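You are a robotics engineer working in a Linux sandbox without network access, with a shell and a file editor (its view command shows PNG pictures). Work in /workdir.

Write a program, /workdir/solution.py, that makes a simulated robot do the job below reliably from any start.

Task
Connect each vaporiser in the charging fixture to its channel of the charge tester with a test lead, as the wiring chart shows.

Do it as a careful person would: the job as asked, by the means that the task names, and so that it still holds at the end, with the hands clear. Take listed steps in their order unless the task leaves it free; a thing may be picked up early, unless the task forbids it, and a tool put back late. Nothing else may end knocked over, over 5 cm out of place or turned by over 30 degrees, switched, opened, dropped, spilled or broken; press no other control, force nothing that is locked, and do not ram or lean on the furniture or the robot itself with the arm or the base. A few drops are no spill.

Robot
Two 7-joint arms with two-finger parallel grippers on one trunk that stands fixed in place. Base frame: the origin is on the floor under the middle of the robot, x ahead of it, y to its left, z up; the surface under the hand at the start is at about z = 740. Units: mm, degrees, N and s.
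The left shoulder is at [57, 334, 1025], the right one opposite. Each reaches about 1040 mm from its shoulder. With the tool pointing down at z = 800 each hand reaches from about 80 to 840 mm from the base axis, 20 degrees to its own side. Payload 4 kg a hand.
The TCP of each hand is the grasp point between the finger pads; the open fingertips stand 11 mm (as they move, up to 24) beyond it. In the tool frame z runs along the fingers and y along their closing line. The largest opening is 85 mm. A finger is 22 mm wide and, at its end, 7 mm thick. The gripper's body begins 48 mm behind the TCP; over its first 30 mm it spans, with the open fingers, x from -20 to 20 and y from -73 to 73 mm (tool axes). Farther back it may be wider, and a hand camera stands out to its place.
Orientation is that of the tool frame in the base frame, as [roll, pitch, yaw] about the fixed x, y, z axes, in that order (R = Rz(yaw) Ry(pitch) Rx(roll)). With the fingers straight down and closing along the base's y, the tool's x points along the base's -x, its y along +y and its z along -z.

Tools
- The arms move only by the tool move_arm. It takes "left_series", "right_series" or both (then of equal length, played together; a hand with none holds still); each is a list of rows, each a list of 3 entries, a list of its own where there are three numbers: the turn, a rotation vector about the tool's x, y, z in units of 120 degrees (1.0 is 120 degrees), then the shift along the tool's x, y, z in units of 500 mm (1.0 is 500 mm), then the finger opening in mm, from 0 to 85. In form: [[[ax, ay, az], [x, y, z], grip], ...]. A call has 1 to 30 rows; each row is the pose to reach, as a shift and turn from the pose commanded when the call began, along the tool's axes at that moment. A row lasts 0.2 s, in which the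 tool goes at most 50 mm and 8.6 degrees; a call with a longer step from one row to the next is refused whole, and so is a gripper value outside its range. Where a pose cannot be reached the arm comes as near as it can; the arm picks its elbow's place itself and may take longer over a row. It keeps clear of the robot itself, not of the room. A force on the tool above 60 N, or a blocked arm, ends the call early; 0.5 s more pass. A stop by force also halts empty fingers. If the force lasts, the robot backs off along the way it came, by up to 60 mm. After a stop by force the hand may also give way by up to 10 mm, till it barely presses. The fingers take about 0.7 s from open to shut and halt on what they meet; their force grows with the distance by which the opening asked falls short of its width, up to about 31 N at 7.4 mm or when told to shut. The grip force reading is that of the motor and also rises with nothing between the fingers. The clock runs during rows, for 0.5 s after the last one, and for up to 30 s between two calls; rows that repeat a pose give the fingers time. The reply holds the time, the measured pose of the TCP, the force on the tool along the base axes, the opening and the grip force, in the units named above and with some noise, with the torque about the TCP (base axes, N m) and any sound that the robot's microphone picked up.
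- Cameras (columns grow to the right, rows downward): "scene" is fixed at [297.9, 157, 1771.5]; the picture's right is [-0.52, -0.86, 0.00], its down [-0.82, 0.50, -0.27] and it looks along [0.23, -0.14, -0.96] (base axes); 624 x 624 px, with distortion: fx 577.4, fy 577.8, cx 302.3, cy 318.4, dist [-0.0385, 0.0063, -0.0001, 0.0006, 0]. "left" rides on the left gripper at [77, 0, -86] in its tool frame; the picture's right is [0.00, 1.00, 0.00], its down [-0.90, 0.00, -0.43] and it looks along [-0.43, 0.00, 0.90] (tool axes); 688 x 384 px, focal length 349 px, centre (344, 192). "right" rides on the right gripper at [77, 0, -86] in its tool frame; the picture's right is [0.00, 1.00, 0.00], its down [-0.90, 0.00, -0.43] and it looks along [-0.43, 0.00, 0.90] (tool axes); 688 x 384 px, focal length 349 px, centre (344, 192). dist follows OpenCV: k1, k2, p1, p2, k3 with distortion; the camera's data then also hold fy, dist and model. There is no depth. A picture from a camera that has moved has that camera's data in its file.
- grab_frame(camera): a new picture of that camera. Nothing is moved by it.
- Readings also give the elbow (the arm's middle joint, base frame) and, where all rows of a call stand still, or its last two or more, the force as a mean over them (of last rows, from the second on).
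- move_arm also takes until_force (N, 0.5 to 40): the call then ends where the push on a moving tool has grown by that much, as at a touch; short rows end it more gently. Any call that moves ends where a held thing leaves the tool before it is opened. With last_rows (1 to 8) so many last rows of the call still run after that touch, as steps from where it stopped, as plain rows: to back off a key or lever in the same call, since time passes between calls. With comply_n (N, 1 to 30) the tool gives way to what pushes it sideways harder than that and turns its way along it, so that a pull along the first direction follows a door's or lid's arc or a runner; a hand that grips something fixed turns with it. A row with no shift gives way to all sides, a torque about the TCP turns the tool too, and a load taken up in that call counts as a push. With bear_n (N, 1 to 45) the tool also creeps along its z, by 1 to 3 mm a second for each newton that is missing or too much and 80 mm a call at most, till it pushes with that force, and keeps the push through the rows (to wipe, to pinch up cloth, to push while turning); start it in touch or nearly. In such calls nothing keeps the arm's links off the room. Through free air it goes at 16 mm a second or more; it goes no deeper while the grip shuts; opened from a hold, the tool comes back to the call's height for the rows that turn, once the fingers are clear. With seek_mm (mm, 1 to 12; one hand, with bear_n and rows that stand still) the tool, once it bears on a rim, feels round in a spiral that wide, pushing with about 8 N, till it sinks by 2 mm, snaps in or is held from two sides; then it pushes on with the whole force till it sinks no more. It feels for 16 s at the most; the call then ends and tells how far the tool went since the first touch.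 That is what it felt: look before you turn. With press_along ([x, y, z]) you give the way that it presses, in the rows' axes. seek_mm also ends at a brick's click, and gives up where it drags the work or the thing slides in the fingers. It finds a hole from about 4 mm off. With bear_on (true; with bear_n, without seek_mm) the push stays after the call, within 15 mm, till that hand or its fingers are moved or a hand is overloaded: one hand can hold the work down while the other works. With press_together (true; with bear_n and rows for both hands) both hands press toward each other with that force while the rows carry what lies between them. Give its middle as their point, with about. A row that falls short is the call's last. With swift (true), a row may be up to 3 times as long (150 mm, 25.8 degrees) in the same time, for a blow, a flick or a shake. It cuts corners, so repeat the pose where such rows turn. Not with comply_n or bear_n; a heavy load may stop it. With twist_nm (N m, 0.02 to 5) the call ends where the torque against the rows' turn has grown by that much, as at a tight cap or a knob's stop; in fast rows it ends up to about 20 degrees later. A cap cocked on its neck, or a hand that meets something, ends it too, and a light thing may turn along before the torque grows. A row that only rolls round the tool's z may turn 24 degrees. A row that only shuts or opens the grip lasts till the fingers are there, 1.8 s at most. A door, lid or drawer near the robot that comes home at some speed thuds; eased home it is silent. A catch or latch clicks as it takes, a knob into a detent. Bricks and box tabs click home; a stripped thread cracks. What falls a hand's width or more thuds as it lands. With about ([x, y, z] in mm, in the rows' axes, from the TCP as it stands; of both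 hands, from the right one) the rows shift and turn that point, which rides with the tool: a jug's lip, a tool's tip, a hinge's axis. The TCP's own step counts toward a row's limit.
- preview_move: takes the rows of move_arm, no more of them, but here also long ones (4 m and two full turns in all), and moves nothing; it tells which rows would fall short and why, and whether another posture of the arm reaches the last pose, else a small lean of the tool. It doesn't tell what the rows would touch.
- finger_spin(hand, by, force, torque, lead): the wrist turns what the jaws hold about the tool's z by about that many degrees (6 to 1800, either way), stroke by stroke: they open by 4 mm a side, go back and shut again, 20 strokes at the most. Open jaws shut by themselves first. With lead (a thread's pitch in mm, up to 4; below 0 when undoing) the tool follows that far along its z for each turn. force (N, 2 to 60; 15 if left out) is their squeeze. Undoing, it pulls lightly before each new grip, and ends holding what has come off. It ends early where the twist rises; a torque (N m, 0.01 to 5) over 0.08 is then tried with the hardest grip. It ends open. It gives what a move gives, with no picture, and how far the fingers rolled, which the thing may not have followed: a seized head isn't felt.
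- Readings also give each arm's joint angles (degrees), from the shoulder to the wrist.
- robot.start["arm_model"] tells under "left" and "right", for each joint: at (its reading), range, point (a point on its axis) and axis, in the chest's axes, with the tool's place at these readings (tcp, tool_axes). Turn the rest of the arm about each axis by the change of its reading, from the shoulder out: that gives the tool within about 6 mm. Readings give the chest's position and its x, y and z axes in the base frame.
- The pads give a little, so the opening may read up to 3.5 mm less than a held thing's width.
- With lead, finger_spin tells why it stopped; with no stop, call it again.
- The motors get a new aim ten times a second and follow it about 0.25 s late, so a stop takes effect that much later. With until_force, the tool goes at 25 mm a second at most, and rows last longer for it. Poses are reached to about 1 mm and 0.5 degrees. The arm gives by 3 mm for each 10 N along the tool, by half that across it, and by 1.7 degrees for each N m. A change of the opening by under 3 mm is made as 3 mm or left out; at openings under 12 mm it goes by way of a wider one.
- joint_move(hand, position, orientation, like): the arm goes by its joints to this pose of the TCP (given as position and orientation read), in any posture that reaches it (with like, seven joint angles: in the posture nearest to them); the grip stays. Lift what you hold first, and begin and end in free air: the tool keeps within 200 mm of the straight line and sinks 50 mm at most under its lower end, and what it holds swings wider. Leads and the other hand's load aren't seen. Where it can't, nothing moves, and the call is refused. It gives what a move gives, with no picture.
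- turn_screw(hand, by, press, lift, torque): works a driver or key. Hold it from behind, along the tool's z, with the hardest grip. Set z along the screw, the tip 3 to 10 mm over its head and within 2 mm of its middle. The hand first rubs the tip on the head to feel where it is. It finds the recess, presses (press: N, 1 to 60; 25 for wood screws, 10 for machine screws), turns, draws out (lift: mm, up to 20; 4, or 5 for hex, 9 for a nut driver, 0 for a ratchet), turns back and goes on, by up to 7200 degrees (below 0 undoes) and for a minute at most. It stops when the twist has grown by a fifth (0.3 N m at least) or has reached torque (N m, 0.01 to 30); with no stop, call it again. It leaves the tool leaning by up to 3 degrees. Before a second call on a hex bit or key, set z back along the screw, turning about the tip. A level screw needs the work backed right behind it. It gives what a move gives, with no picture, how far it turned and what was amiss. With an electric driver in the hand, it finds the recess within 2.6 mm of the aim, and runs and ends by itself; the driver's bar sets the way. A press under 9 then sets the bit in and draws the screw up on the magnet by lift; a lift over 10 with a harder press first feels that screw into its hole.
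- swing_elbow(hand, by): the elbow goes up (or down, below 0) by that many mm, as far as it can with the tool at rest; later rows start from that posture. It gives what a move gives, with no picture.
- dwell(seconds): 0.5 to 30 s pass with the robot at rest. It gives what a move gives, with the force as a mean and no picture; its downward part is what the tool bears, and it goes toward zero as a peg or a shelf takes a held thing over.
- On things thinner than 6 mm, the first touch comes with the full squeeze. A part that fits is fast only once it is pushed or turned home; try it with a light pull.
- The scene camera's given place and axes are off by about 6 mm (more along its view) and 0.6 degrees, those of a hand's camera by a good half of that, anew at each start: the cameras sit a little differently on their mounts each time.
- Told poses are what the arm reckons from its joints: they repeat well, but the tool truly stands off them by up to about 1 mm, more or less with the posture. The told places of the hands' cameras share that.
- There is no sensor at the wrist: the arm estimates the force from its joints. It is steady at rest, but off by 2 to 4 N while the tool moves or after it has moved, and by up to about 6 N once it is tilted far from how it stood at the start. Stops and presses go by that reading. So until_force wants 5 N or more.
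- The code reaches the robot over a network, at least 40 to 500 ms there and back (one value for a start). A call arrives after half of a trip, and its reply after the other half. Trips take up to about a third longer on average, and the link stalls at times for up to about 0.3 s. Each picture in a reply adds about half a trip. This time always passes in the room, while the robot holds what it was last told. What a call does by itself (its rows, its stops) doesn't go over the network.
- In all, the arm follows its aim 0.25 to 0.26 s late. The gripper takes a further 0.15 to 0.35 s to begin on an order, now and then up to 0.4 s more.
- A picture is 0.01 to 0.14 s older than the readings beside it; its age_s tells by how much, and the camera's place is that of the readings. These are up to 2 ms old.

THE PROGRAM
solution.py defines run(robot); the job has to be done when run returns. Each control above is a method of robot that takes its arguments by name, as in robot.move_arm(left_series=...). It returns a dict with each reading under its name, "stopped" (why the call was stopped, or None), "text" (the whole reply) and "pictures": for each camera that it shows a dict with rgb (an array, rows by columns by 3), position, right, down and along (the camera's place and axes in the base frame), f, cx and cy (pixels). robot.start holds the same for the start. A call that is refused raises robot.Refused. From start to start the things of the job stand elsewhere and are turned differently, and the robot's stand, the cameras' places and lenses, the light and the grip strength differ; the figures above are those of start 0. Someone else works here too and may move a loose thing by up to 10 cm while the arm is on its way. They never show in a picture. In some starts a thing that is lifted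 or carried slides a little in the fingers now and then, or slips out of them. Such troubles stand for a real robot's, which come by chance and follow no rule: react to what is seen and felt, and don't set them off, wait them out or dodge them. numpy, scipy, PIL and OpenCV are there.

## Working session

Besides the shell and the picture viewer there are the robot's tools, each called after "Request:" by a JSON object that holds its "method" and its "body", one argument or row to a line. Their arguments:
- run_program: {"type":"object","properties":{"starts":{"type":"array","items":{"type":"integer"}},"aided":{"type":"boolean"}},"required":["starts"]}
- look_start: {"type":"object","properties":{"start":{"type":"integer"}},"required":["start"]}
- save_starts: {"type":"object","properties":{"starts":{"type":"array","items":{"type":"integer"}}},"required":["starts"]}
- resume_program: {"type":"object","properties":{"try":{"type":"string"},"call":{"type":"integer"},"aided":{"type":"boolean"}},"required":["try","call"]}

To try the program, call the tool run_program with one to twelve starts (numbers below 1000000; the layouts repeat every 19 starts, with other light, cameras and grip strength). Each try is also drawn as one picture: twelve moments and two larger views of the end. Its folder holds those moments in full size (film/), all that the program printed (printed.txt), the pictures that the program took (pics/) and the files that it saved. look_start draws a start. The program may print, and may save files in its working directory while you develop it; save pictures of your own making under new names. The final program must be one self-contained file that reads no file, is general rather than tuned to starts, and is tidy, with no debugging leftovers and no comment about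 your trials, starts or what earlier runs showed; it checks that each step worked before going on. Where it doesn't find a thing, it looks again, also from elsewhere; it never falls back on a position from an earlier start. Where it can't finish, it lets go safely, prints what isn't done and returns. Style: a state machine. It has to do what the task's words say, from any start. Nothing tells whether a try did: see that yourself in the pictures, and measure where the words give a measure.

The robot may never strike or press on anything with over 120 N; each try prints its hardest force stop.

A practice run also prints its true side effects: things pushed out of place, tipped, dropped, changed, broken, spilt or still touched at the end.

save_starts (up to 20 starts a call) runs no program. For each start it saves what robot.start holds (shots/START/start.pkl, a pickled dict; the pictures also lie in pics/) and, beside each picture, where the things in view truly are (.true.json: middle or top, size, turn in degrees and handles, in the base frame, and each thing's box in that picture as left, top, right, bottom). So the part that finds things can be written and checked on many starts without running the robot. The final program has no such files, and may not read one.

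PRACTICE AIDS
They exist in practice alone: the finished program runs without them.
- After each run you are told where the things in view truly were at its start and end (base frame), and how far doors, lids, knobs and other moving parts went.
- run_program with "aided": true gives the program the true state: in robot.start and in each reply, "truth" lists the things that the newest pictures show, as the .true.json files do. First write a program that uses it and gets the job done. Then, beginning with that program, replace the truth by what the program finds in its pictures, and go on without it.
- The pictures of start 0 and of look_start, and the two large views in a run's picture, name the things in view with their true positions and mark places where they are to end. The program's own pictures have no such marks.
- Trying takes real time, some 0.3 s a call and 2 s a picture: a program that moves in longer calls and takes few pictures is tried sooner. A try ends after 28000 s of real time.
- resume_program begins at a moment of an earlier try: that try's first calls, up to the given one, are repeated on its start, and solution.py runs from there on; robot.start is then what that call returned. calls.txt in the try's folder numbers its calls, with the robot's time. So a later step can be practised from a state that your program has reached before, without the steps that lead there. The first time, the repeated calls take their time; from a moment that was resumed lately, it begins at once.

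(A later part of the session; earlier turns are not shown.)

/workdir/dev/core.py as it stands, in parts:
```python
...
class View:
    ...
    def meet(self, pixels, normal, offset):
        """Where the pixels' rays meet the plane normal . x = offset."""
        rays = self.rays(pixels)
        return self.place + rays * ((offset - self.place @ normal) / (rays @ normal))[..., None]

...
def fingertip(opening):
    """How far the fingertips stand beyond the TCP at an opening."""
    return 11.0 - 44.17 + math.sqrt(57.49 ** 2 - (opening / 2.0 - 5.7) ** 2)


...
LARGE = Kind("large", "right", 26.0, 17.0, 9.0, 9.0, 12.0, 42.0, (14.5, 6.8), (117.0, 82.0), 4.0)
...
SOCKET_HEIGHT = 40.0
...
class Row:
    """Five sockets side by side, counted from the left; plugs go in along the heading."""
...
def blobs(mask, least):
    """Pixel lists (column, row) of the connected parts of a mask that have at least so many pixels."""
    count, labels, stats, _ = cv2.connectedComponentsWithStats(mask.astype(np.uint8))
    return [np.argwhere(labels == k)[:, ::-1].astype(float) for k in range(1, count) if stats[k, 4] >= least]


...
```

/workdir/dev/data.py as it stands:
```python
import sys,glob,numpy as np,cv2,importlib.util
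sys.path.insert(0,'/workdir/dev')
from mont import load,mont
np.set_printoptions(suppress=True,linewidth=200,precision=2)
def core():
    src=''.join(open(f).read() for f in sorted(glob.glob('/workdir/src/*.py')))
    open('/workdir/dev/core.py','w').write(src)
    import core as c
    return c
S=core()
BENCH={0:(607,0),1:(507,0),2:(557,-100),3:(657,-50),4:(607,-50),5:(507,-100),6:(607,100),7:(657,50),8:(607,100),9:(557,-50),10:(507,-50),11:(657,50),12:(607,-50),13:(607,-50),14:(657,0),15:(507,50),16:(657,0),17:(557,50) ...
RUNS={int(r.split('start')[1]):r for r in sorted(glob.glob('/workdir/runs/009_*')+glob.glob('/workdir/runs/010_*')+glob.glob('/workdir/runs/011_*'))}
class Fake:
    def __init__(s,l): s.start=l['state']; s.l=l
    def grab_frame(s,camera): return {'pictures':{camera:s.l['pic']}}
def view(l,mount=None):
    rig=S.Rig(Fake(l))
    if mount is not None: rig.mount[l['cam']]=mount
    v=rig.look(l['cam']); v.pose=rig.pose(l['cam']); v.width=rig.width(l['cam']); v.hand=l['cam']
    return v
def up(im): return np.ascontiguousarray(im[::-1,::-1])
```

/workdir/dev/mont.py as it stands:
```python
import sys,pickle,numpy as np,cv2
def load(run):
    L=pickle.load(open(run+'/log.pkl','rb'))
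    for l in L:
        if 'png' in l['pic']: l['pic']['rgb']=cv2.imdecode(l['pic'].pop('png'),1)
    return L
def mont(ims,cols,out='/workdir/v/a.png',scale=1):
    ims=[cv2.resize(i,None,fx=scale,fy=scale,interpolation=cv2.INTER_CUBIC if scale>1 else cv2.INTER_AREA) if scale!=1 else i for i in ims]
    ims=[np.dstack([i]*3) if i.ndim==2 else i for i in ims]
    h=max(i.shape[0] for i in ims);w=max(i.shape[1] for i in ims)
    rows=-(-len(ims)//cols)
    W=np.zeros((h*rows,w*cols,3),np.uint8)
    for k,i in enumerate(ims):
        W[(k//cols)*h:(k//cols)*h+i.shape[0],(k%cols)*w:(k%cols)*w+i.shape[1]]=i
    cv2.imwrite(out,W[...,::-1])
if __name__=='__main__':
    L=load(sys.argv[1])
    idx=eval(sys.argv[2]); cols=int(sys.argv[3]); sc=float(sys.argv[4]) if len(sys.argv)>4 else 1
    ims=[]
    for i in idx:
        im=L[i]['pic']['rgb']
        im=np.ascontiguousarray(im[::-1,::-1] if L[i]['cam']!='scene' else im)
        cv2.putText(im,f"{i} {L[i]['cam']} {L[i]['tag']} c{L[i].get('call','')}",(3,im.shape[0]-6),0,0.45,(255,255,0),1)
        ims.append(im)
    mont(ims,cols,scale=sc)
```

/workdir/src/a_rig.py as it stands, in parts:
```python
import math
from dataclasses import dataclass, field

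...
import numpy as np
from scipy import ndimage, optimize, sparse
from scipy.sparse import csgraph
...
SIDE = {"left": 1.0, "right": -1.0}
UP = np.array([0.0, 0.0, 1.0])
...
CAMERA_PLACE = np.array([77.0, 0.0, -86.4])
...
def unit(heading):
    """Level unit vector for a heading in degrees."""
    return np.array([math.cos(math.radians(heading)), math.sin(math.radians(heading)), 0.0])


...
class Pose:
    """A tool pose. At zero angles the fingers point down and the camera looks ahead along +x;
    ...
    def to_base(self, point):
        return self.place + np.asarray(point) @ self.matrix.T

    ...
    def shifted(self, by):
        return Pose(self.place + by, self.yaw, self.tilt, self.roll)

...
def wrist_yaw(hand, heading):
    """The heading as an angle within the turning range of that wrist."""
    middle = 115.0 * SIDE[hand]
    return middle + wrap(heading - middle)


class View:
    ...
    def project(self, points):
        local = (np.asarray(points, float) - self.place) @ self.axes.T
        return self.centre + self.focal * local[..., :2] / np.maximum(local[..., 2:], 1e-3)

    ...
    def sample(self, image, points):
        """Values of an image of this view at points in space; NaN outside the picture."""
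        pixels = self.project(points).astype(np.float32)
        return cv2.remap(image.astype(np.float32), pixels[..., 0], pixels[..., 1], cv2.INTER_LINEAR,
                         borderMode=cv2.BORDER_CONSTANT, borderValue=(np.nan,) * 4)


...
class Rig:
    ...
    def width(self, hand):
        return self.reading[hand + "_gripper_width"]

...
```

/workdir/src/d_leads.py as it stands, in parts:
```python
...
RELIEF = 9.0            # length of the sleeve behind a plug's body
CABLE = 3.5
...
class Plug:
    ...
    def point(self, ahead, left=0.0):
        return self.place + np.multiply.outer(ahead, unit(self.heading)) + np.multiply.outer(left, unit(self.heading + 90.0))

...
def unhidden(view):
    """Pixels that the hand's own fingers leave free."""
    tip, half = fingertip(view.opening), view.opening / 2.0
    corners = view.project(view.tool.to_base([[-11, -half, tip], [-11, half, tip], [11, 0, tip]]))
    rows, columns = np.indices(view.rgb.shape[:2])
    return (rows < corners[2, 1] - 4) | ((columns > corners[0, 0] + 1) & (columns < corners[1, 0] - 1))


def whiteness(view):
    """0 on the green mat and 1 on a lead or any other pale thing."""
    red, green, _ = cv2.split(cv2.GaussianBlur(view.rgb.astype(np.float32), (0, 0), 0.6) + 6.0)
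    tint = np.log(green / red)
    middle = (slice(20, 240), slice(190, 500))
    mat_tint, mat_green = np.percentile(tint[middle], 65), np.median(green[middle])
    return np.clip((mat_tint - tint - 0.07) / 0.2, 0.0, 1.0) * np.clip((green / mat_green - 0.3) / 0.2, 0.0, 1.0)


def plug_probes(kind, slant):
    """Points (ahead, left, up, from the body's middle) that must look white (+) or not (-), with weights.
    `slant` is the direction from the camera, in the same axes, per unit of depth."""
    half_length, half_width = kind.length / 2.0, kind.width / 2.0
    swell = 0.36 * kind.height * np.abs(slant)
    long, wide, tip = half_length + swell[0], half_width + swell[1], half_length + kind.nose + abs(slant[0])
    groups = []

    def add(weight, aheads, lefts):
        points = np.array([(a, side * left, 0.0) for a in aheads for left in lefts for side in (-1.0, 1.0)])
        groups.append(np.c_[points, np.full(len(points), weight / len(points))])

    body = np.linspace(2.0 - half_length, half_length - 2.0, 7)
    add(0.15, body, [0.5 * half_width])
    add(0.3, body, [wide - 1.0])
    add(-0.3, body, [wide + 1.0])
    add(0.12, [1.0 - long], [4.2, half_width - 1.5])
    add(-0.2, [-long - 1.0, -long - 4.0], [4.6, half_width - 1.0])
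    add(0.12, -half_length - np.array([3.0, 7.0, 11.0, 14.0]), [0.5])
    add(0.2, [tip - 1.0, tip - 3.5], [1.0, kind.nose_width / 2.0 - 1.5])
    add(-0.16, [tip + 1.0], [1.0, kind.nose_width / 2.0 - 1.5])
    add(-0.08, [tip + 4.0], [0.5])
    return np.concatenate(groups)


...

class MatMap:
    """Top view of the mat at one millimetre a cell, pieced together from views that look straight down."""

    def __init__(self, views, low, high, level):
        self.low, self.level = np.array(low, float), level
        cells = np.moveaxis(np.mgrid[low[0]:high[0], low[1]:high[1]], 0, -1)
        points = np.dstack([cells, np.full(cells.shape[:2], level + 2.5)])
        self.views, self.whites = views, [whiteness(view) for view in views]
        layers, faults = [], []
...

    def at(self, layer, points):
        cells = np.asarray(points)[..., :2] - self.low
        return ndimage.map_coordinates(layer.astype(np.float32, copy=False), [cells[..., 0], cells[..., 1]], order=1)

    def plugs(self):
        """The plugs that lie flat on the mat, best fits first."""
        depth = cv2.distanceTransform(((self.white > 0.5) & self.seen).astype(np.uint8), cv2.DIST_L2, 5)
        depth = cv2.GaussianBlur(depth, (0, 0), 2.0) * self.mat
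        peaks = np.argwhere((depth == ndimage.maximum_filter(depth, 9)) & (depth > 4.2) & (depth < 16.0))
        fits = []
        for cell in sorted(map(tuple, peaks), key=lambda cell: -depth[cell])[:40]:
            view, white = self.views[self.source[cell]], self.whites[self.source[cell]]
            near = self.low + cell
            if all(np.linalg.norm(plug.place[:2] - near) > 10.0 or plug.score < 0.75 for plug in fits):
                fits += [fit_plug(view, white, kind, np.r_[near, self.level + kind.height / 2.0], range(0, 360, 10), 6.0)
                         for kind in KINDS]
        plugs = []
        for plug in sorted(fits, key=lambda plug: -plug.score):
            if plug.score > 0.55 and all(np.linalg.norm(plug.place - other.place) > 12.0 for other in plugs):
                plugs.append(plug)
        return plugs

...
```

```bash
cd /workdir; python3 - <<'E'
p='src/d_leads.py'; s=open(p).read()
a=s.index('def whiteness(view):'); b=s.index('def plug_probes')
s=s[:a]+'''def against_mat(view):
    """Each pixel's red, green and blue as multiples of the green mat's, which fills most of the view."""
    smooth = cv2.GaussianBlur(view.rgb.astype(np.float32), (0, 0), 0.6) + 6.0
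    middle = smooth[20:240, 190:500].reshape(-1, 3)
    tint = middle[:, 1] / middle[:, 0]
    low, high = np.percentile(tint, [50, 80])
    return smooth / np.median(middle[(tint >= low) & (tint <= high)], axis=0)


def whiteness(view):
    """0 on the mat and 1 on a lead or any other pale thing."""
    red, green, _ = cv2.split(against_mat(view))
    return np.clip((np.log(red / green) - 0.07) / 0.2, 0.0, 1.0) * np.clip((green - 0.3) / 0.2, 0.0, 1.0)


def bareness(view):
    """Where the view shows the bare mat, lit or shaded."""
    red, green, blue = cv2.split(cv2.blur(against_mat(view), (3, 3)))
    return (np.abs(np.log(red / green)) < 0.2) & (np.abs(np.log(blue / green)) < 0.15) & (green > 0.35)


'''+s[b:]
a=s.index('class MatMap:'); b=s.index('    def at(self, layer, points):')
s=s[:a]+'''def disc(width):
    return cv2.getStructuringElement(cv2.MORPH_ELLIPSE, (width, width))


def wider_than(mask, width):
    """The parts of a mask that a disc of this width fits into."""
    return cv2.morphologyEx(mask.astype(np.uint8), cv2.MORPH_OPEN, disc(width), borderValue=0) > 0


class MatMap:
    """Top view of the mat at one millimetre a cell, pieced together from views that look down on it."""

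    def __init__(self, views, low, high, level):
        self.low, self.level = np.array(low, float), level
        cells = np.moveaxis(np.mgrid[low[0]:high[0], low[1]:high[1]], 0, -1)
        self.points = np.dstack([cells, np.full(cells.shape[:2], level + 2.5)])
        self.views, self.whites = views, [whiteness(view) for view in views]
        layers, faults = [], []
        for view, white in zip(views, self.whites):
            red = cv2.GaussianBlur(view.rgb[..., 0].astype(np.float32), (0, 0), 0.6)
            shine = red / (cv2.medianBlur(view.rgb[..., 0].copy(), 31) + 5.0)
            layer = view.sample(np.dstack([white, shine, bareness(view), unhidden(view)]), self.points)
            layers.append(np.nan_to_num(layer))
            faults.append(np.where(layer[..., 3] > 0.99, np.abs(view.project(self.points)[..., 1] - 135.0), np.inf))
        self.source = np.argmin(faults, axis=0)
        self.seen = np.isfinite(np.min(faults, axis=0))
        layer = np.take_along_axis(np.array(layers), self.source[None, ..., None], axis=0)[0] * self.seen[..., None]
        self.white, self.shine, self.bare = layer[..., 0], layer[..., 1], layer[..., 2] > 0.5

    def extent(self):
        """The cells within the mat's outline."""
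        count, labels, stats, _ = cv2.connectedComponentsWithStats(wider_than(self.bare, 9).astype(np.uint8))
        inner = cv2.morphologyEx(np.pad((labels > 0).astype(np.uint8), 20), cv2.MORPH_CLOSE, disc(25))[20:-20, 20:-20]
        outline = cv2.convexHull(max(blobs(inner, 1), key=len).astype(np.int32))
        return cv2.fillConvexPoly(np.zeros(self.bare.shape, np.uint8), outline, 1) > 0

'''+s[b:]
s=s.replace('''        count, labels, stats, _ = cv2.connectedComponentsWithStats(wider_than(self.bare, 9).astype(np.uint8))
        inner = cv2.morphologyEx(np.pad((labels > 0).astype(np.uint8), 20), cv2.MORPH_CLOSE, disc(25))[20:-20, 20:-20]
        outline = cv2.convexHull(max(blobs(inner, 1), key=len).astype(np.int32))
''','''        joined = ~wider_than(~wider_than(self.bare, 7), 25)
        outline = cv2.convexHull(max(blobs(joined, 1), key=len).astype(np.int32))
''')
s=s.replace('''    def plugs(self):
        """The plugs that lie flat on the mat, best fits first."""''','''    def plugs(self, where):
        """The plugs that lie flat in these cells, best fits first."""''').replace("(0, 0), 2.0) * self.mat","(0, 0), 2.0) * where")
open(p,'w').write(s)
E
cat > src/e_room.py <<'E'


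# ---------------------------------------------------------------- room for the gripper

TALL = 115.0            # assumed height of anything else that stands on the mat
SHOULDER = np.array([57.0, 334.0, 1025.0])
WRIST = np.array([0.0, 0.0, -309.5])


def within_reach(hand, pose):
    """Whether the wrist is neither too near its shoulder nor too far from it."""
    return 262.0 < np.linalg.norm(pose.to_base(WRIST) - SHOULDER * [1.0, SIDE[hand], 1.0]) < 720.0


def gripper_hull(opening):
    """Points on the outside of the fingers, their links and the camera, in the tool frame."""
    half, rise = opening / 2.0, np.arange(0.0, 112.0, 3.0)
    levels = [0.0, 10.0, 37.0, 45.0, 51.0, 87.0, 111.0]
    across = np.interp(rise, levels, half + np.array([7.0, 14.0, 17.0, 31.0, 31.0, 61.0 - half / 2.0, 61.0 - half / 2.0]))
    along = np.interp(rise, levels, [7.0, 11.0, 11.0, 20.0, 20.0, 20.0, 45.0])
    shares = [(a, b) for a in (-1.0, 0.0, 1.0) for b in (-1.0, -0.5, 0.0, 0.5, 1.0)]
    rings = [np.c_[a * along, b * across, fingertip(opening) - rise] for a, b in shares]
    camera = [CAMERA_PLACE + [25.0 * a, 25.0 * b, 24.0] for a, b in shares]
    return np.concatenate(rings + [camera])


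def fingertip_sweep(opening, width):
    """Points that the ends of the fingers pass over as they shut on a thing of this width."""
    lefts = np.arange(width / 2.0 + 2.0, opening / 2.0 + 7.1, 1.0)
    return np.array([(x, side * y, fingertip(opening)) for x in (-7.0, -3.5, 0.0, 3.5, 7.0) for y in lefts for side in (-1, 1)])


@dataclass
class Grasp:
    plug: Plug
    pose: Pose
    opening: float
    cost: float


class Room:
    """How high the fixture, the tester, seated plugs and other things stand over each cell of a map."""

    def __init__(self, mat_map, rows, seated):
        self.map, self.level = mat_map, mat_map.level
        heights = np.zeros(mat_map.bare.shape)
        for kind, row in rows.items():
            ahead, left = ((mat_map.points - row.middle) @ unit(row.heading + turn) for turn in (0.0, 90.0))
            heights[(ahead > 0.0) & (np.abs(left) < kind.housing[0])] = kind.housing[1]
            for index in seated[kind]:
                beside = np.abs(left - (2 - index) * kind.pitch) < kind.width / 2.0
                heights[beside & (ahead <= 0.0) & (ahead > -45.0)] = SOCKET_HEIGHT + kind.height / 2.0
        extent = mat_map.extent()
        others = wider_than(extent & mat_map.seen & ~mat_map.bare & (heights == 0.0), 27)
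        self.floor = extent & ~others & (heights <= SOCKET_HEIGHT + LARGE.height)
        heights[others] = TALL
        self.heights = ndimage.maximum_filter(heights, 7)

    def height_at(self, points):
        cells = np.round(np.asarray(points)[..., :2] - self.map.low).astype(int)
        cells = np.clip(cells, 0, np.array(self.heights.shape) - 1)
        return self.level + self.heights[cells[..., 0], cells[..., 1]]

    def clearance(self, pose, opening):
        """How far the gripper could still sink from this pose."""
        hull = pose.to_base(gripper_hull(opening))
        return np.min(hull[:, 2] - self.height_at(hull))

    def plan_grasp(self, plug, close_up=None):
        """The best way to take a plug by its sides, or None. Leaning the tool keeps it off the fixture
        and the wrist off the shoulder; the fingertips stay above any lead that lies beside the plug."""
        kind, mat_map, best = plug.kind, close_up or self.map, None
        white = mat_map.white > 0.5
        clutter = np.where(wider_than(white, 9), LARGE.height, CABLE * white)
        spot = plug.point(-kind.setback)
        for roll, tilt, play in itertools.product((0, 4, -4, 8, -8, 12, -12, 15, -15), (0, 10, 20), (5.0, 3.0, 2.0)):
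            opening = kind.width + 2.0 * play
            pose = Pose(spot, wrist_yaw(kind.hand, plug.heading), tilt, roll)
            pose = pose.shifted(spot - pose.to_base([0.0, 0.0, fingertip(opening)]))
            tips = pose.to_base(fingertip_sweep(opening, kind.width))
            spare = min(self.clearance(pose, opening), np.min(tips[:, 2] - self.level - mat_map.at(clutter, tips)))
            pose = pose.shifted((1.0 - spare) * UP)
            pads = pose.to_base([[0.0, side * kind.width / 2.0, fingertip(kind.width)] for side in (-1, 1)])
            bite = self.level + kind.height - pads[:, 2].max()
            cost = 3.0 * (kind.height - 1.0 - bite) + 0.3 * abs(roll) + 0.4 * tilt + 2.0 * (5.0 - play)
            if bite > 1.2 and within_reach(kind.hand, pose) and (best is None or cost < best.cost):
                best = Grasp(plug, pose, opening, cost)
        return best
E
sed -i 's/^import math$/import itertools\nimport math/; s/from dataclasses import dataclass, field/from dataclasses import dataclass/; s/from scipy import ndimage, optimize, sparse/from scipy import ndimage, optimize/; /csgraph/d' src/a_rig.py
cat > /tmp/t2.py <<'E'
from data import *
import pickle,time
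M=pickle.load(open('dev/mounts.pkl','rb')); ims=[]
for s in range(19):
    if s==17: continue
    L=load(RUNS[s]); F,y0=BENCH[s]
    rows={S.SMALL:S.Row(S.SMALL,np.array([F,y0+190,780.]),0),S.LARGE:S.Row(S.LARGE,np.array([F,y0-95,780.]),0)}
    t=time.time(); vs=[view(l,M[s,l['cam']]) for l in L if l['tag']=='survey']
    m=S.MatMap(vs,(F-340,y0-450),(F+80,y0+400),740); room=S.Room(m,rows,{k:[] for k in rows})
    P=m.plugs(room.floor); t1=time.time()-t
    G=[room.plan_grasp(p) for p in P]
    print(s,len(P),'%.2f'%min(p.score for p in P),np.round([t1,time.time()-t],1),[(p.kind.name[0],round(F-p.place[0]),None if g is None else (g.pose.roll,g.pose.tilt,g.opening,round(g.cost))) for p,g in zip(P,G) if g is None or g.cost>1])
    im=np.dstack([m.white*200+room.heights*.5*0,m.white*200+room.floor*50,m.white*100+room.heights*1.3]).clip(0,255).astype(np.uint8)
    im=up(im); cv2.putText(im,str(s),(50,25),0,0.8,(255,255,0),2); ims.append(im)
mont([ims[i] for i in (1,4,6,7,8,14,15,17)],2,scale=.8)
E
./py /tmp/t2.py | sed 's/np.float64//g'
```

```text
0 10 0.97 [1.1 1.5] [('s', 51, None), ('s', 245, (0, 0, 23.0, 17)), ('l', 100, (0, 0, 27.0, 12)), ('l', 86, (0, 0, 27.0, 17)), ('l', 249, None)]
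1 10 0.96 [1.1 1.4] [('s', 36, None), ('l', 270, None), ('s', 234, (8, 0, 23.0, 12)), ('s', 29, None), ('l', 196, (0, 0, 27.0, 9)), ('l', 86, None)]
2 10 0.97 [1.1 1.4] [('l', 174, (4, 0, 27.0, 8)), ('l', 49, None), ('l', 53, None), ('s', 216, (0, 10, 23.0, 13)), ('s', 72, (0, 10, 23.0, 21)), ('s', 213, (0, 0, 23.0, 10)), ('s', 280, None)]
3 10 0.88 [1.  1.4] [('l', 268, None), ('l', 90, (0, 0, 27.0, 12)), ('l', 212, (0, 0, 27.0, 18)), ('l', 21, None), ('s', 40, None), ('s', 275, None), ('s', 121, (0, 0, 23.0, 4))]
4 10 0.75 [1.  1.4] [('s', 35, None), ('s', 216, (0, 0, 23.0, 12)), ('s', 265, None), ('l', 204, (0, 0, 27.0, 13)), ('l', 247, None), ('l', 16, None), ('l', 37, None), ('s', 24, None)]
5 7 0.62 [3.  3.2] [('s', 33, None), ('l', 201, (0, 0, 27.0, 5)), ('l', 72, None), ('l', 164, None), ('s', 207, None)]
6 11 0.61 [1.1 1.4] [('s', 44, None), ('l', 217, None), ('l', 40, None), ('s', 94, (0, 0, 23.0, 12)), ('l', 32, None), ('l', 277, None), ('s', 277, None), ('s', 204, None)]
7 11 0.58 [1.1 1.5] [('l', 211, (0, 20, 27.0, 26)), ('s', 212, (0, 0, 23.0, 1)), ('l', 96, (0, 20, 27.0, 27)), ('l', 41, None), ('l', 4, None), ('s', 100, (0, 0, 23.0, 17)), ('s', 25, None), ('l', 141, (0, 0, 27.0, 9)), ('s', 10, None), ('s', -6, None)]
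8 10 0.75 [1.  1.3] [('s', 31, None), ('l', 199, (0, 0, 27.0, 20)), ('l', 52, None), ('s', 46, None), ('l', 143, (0, 0, 27.0, 9)), ('s', 149, None)]
9 11 0.60 [1.2 1.5] [('l', 87, (0, 10, 27.0, 23)), ('s', 241, None), ('l', 219, (0, 0, 27.0, 16)), ('s', 215, (0, 0, 23.0, 10)), ('s', 78, None), ('l', 148, (-4, 0, 27.0, 8)), ('l', 82, (0, 0, 27.0, 18)), ('s', 203, None)]
10 10 0.87 [1.  1.3] [('s', 215, (0, 0, 23.0, 11)), ('s', 45, None), ('l', 247, None), ('l', 175, (0, 0, 23.0, 4)), ('l', 193, (0, 0, 27.0, 4)), ('l', 103, (0, 0, 27.0, 7)), ('l', 85, None)]
11 11 0.58 [1.1 1.5] [('l', 15, None), ('s', 96, (0, 0, 23.0, 11)), ('s', 58, None), ('l', 298, None), ('s', 304, None), ('s', 204, None)]
12 10 0.89 [3.  3.4] [('l', 83, None), ('s', 24, None), ('s', 226, (0, 0, 23.0, 13)), ('l', 45, None), ('s', 229, (0, 0, 23.0, 13))]
13 10 0.92 [1.  1.3] [('l', 225, (0, 0, 27.0, 19)), ('l', 229, None), ('l', 190, (0, 0, 27.0, 12)), ('s', 199, (0, 0, 23.0, 2)), ('s', 88, (0, 0, 23.0, 17)), ('l', 74, None), ('s', 36, None), ('s', 158, (0, 0, 23.0, 10))]
14 10 0.92 [1.  1.3] [('l', 270, None), ('s', 106, (0, 0, 23.0, 9)), ('s', 268, None), ('l', 98, (0, 0, 27.0, 8)), ('l', 185, (0, 0, 27.0, 8)), ('s', 43, None), ('s', 28, None), ('l', 36, None)]
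15 11 0.61 [2.9 3.2] [('s', 40, None), ('s', 221, (8, 0, 23.0, 12)), ('l', 229, None), ('l', 80, (0, 0, 27.0, 19)), ('l', 122, (0, 0, 27.0, 8)), ('s', 160, (0, 0, 23.0, 10)), ('s', 275, None), ('l', 289, None), ('l', 200, None)]
16 10 0.91 [1.  1.3] [('l', 253, None), ('l', 64, None), ('l', 264, None), ('s', 223, (0, 0, 23.0, 9)), ('s', 267, None), ('l', 285, None)]
18 9 0.87 [0.9 1.2] [('s', 106, (0, 0, 23.0, 2)), ('s', 235, (0, 0, 23.0, 12)), ('s', 28, None), ('l', 240, None), ('l', 52, None), ('l', 203, (0, 0, 27.0, 11)), ('l', 68, (0, 0, 27.0, 19))]
```

View /workdir/v/a.png

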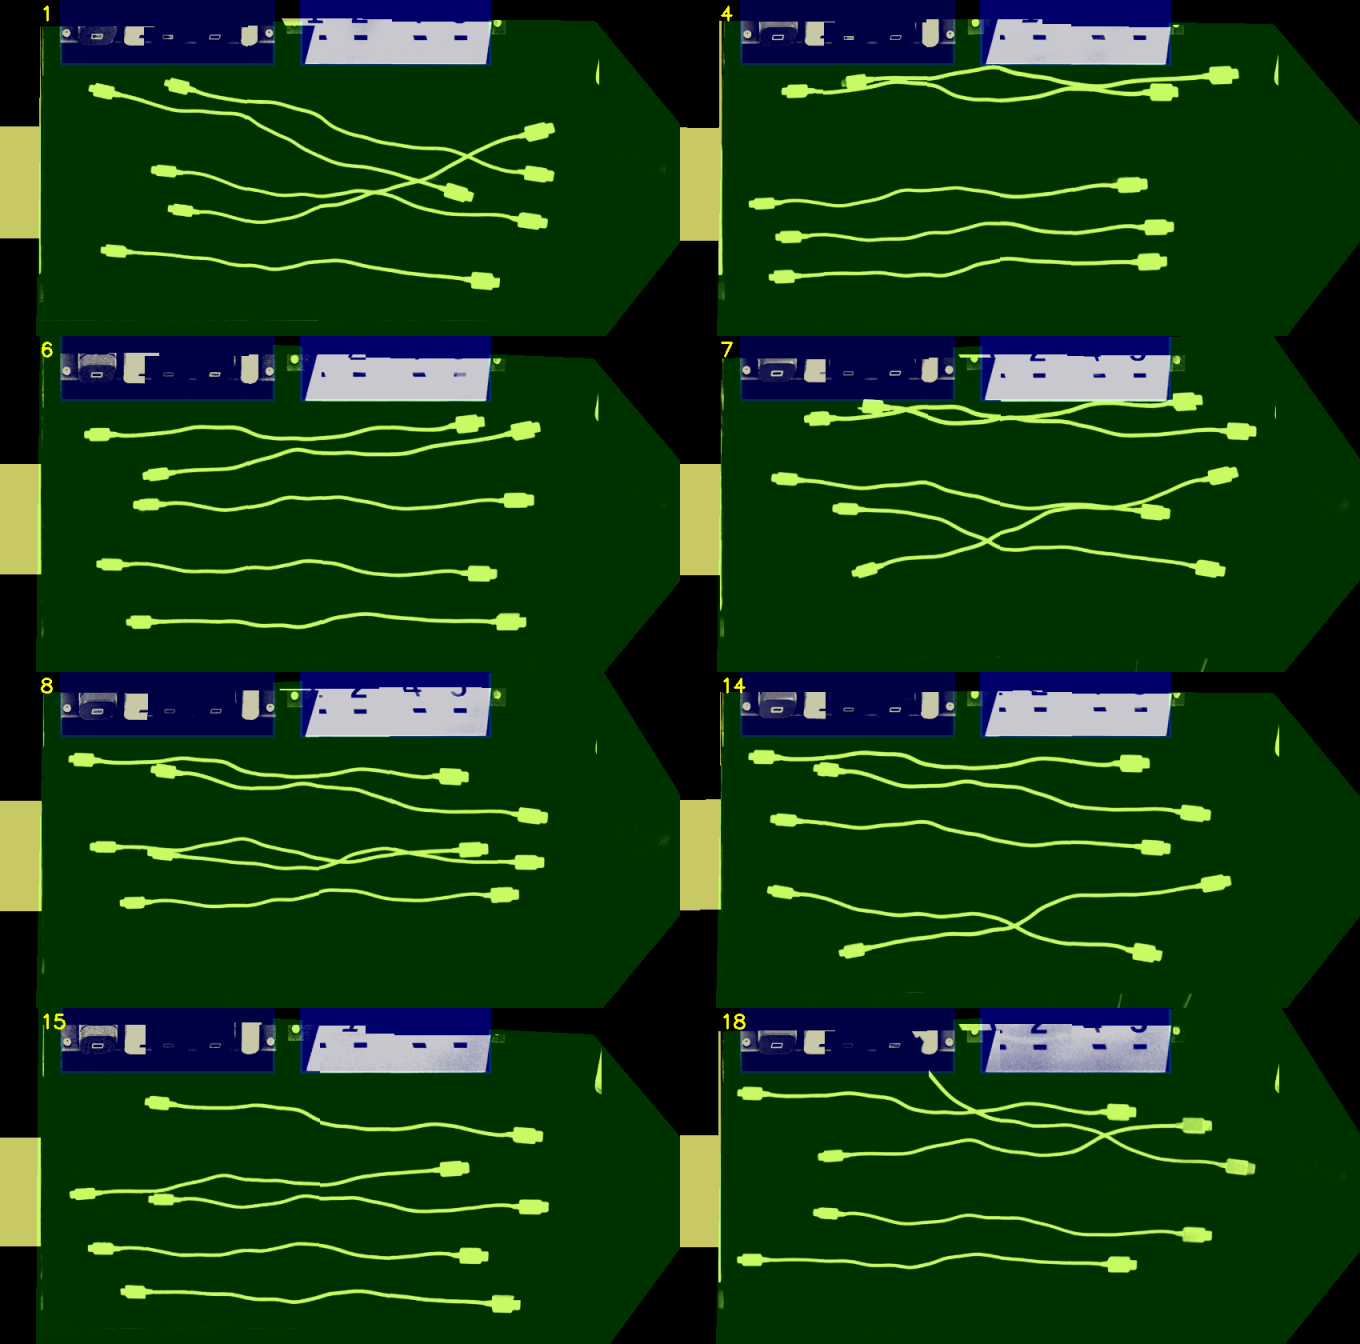

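```bash
cd /workdir; python3 - <<'E'
p='src/d_leads.py'; s=open(p).read()
s=s.replace('''    def plugs(self, where):''','''    def clutter(self, plug):
        """How high leads lie in each cell, with this plug left out."""
        kind, white = plug.kind, (self.white > 0.5).astype(np.uint8)
        view = self.views[self.source[tuple((plug.place[:2] - self.low).astype(int))]]
        corners = [plug.point(a * (kind.length / 2.0 + RELIEF), b * (kind.width / 2.0 + 1.2)) + c * kind.height / 2.0 * UP
                   for a, b, c in itertools.product((-1, 1), repeat=3)]
        cells = view.meet(view.project(corners), UP, self.level + 2.5)[:, :2] - self.low
        cv2.fillConvexPoly(white, cv2.convexHull(np.round(16.0 * cells[:, ::-1]).astype(np.int32)), 0, shift=4)
        return np.where(wider_than(white, 9), LARGE.height, CABLE * white).astype(np.float32)

    def plugs(self, where):''')
open(p,'w').write(s)
p='src/e_room.py'; s=open(p).read()
s=s.replace('''        white = mat_map.white > 0.5
        clutter = np.where(wider_than(white, 9), LARGE.height, CABLE * white)
        spot = plug.point(-kind.setback)
''','''        clutter, spot = mat_map.clutter(plug), plug.point(-kind.setback)
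''')
s=s.replace('''        heights = np.zeros(mat_map.bare.shape)
''','''        heights, behind = np.zeros(mat_map.bare.shape), np.zeros(mat_map.bare.shape, bool)
''')
s=s.replace('''            for index in seated[kind]:''','''            behind |= (ahead > 0.0) & (np.abs(left) < kind.housing[0] + 25.0)
            for index in seated[kind]:''')
s=s.replace('''~mat_map.bare & (heights == 0.0), 27)''','''~mat_map.bare & ~behind, 27)''')
s=s.replace('''extent & ~others & (heights <= SOCKET_HEIGHT + LARGE.height)''','''extent & ~others & ~behind''')
s=s.replace("np.arange(width / 2.0 + 2.0, opening","np.arange(width / 2.0 + 1.0, opening")
open(p,'w').write(s)
E
./py /tmp/t2.py | sed 's/np.float64//g'
```

```text
0 10 0.97 [1.1 1.4] [('l', 100, (4, 0, 27.0, 9))]
1 10 0.96 [1.  1.3] [('s', 36, (-8, 0, 19.0, 17)), ('l', 270, (0, 10, 27.0, 6)), ('s', 234, (8, 0, 23.0, 12)), ('s', 29, (-12, 0, 23.0, 19))]
2 10 0.97 [1.1 1.4] [('l', 174, (4, 0, 27.0, 8)), ('l', 49, (8, 0, 23.0, 18)), ('l', 53, (4, 0, 27.0, 6))]
3 10 0.88 [1.  1.3] [('s', 40, (-4, 0, 17.0, 12))]
4 10 0.75 [1.1 1.4] [('s', 35, (-8, 0, 23.0, 12)), ('l', 37, (15, 0, 23.0, 29)), ('s', 24, None)]
5 7 0.62 [3.  3.2] [('s', 33, (-8, 0, 19.0, 17)), ('l', 164, (0, 0, 27.0, 9)), ('s', 207, None)]
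6 11 0.61 [1.1 1.4] [('s', 44, (0, 0, 19.0, 4)), ('l', 32, None), ('s', 204, None)]
7 11 0.58 [1.1 1.5] [('l', 4, None), ('s', 25, (-15, 0, 17.0, 27)), ('l', 141, (0, 0, 27.0, 9)), ('s', 10, None), ('s', -6, None)]
8 10 0.75 [1.  1.3] [('s', 31, (-12, 0, 23.0, 18)), ('l', 52, (8, 0, 27.0, 13)), ('s', 46, (-4, 0, 23.0, 10)), ('l', 143, (0, 0, 27.0, 9)), ('s', 149, (0, 0, 23.0, 8))]
9 11 0.60 [1.2 1.6] [('s', 241, (0, 0, 23.0, 2)), ('l', 148, (-4, 0, 27.0, 8)), ('l', 82, (0, 0, 27.0, 9)), ('s', 203, None)]
10 10 0.87 [1.  1.3] [('s', 45, (0, 0, 19.0, 4)), ('l', 247, (-12, 0, 27.0, 20)), ('l', 175, (0, 0, 23.0, 3)), ('l', 85, (0, 0, 27.0, 9))]
11 11 0.58 [1.1 1.4] [('s', 204, None)]
12 10 0.89 [3.1 3.4] [('s', 24, (-15, 0, 17.0, 27)), ('l', 45, (12, 0, 27.0, 20)), ('s', 229, (0, 0, 23.0, 10))]
13 10 0.92 [1.1 1.4] [('l', 225, (4, 0, 27.0, 9)), ('s', 36, (-8, 0, 23.0, 12)), ('s', 158, (0, 0, 23.0, 10))]
14 10 0.92 [1.1 1.4] [('s', 43, (-8, 0, 23.0, 12)), ('s', 28, (-12, 0, 23.0, 19)), ('l', 36, (15, 0, 23.0, 29))]
15 11 0.61 [3.  3.3] [('s', 40, (-8, 0, 23.0, 12)), ('s', 221, (8, 0, 23.0, 12)), ('s', 160, (0, 0, 23.0, 10)), ('s', 275, (8, 20, 23.0, 27)), ('l', 289, (0, 10, 27.0, 6)), ('l', 200, None)]
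16 10 0.91 [1.  1.3] [('l', 264, (-4, 0, 27.0, 9)), ('l', 285, None)]
18 9 0.87 [1.  1.2] [('s', 28, (-12, 0, 23.0, 19)), ('l', 52, (8, 0, 23.0, 17))]
```

```bash
cd /workdir; sed -i 's/for i in (1,4,6,7,8,14,15,17)\],2,scale=.8/for i in (0,5,6,12)],2,scale=.8/; s/    im=up(im); cv2/    for p in P: cv2.circle(im,tuple((p.place[:2]-m.low)[::-1].astype(int).tolist()),6,(255,0,0),2)\n    im=up(im); cv2/' /tmp/t2.py; ./py /tmp/t2.py >/dev/null
```

```text
(no output)
```

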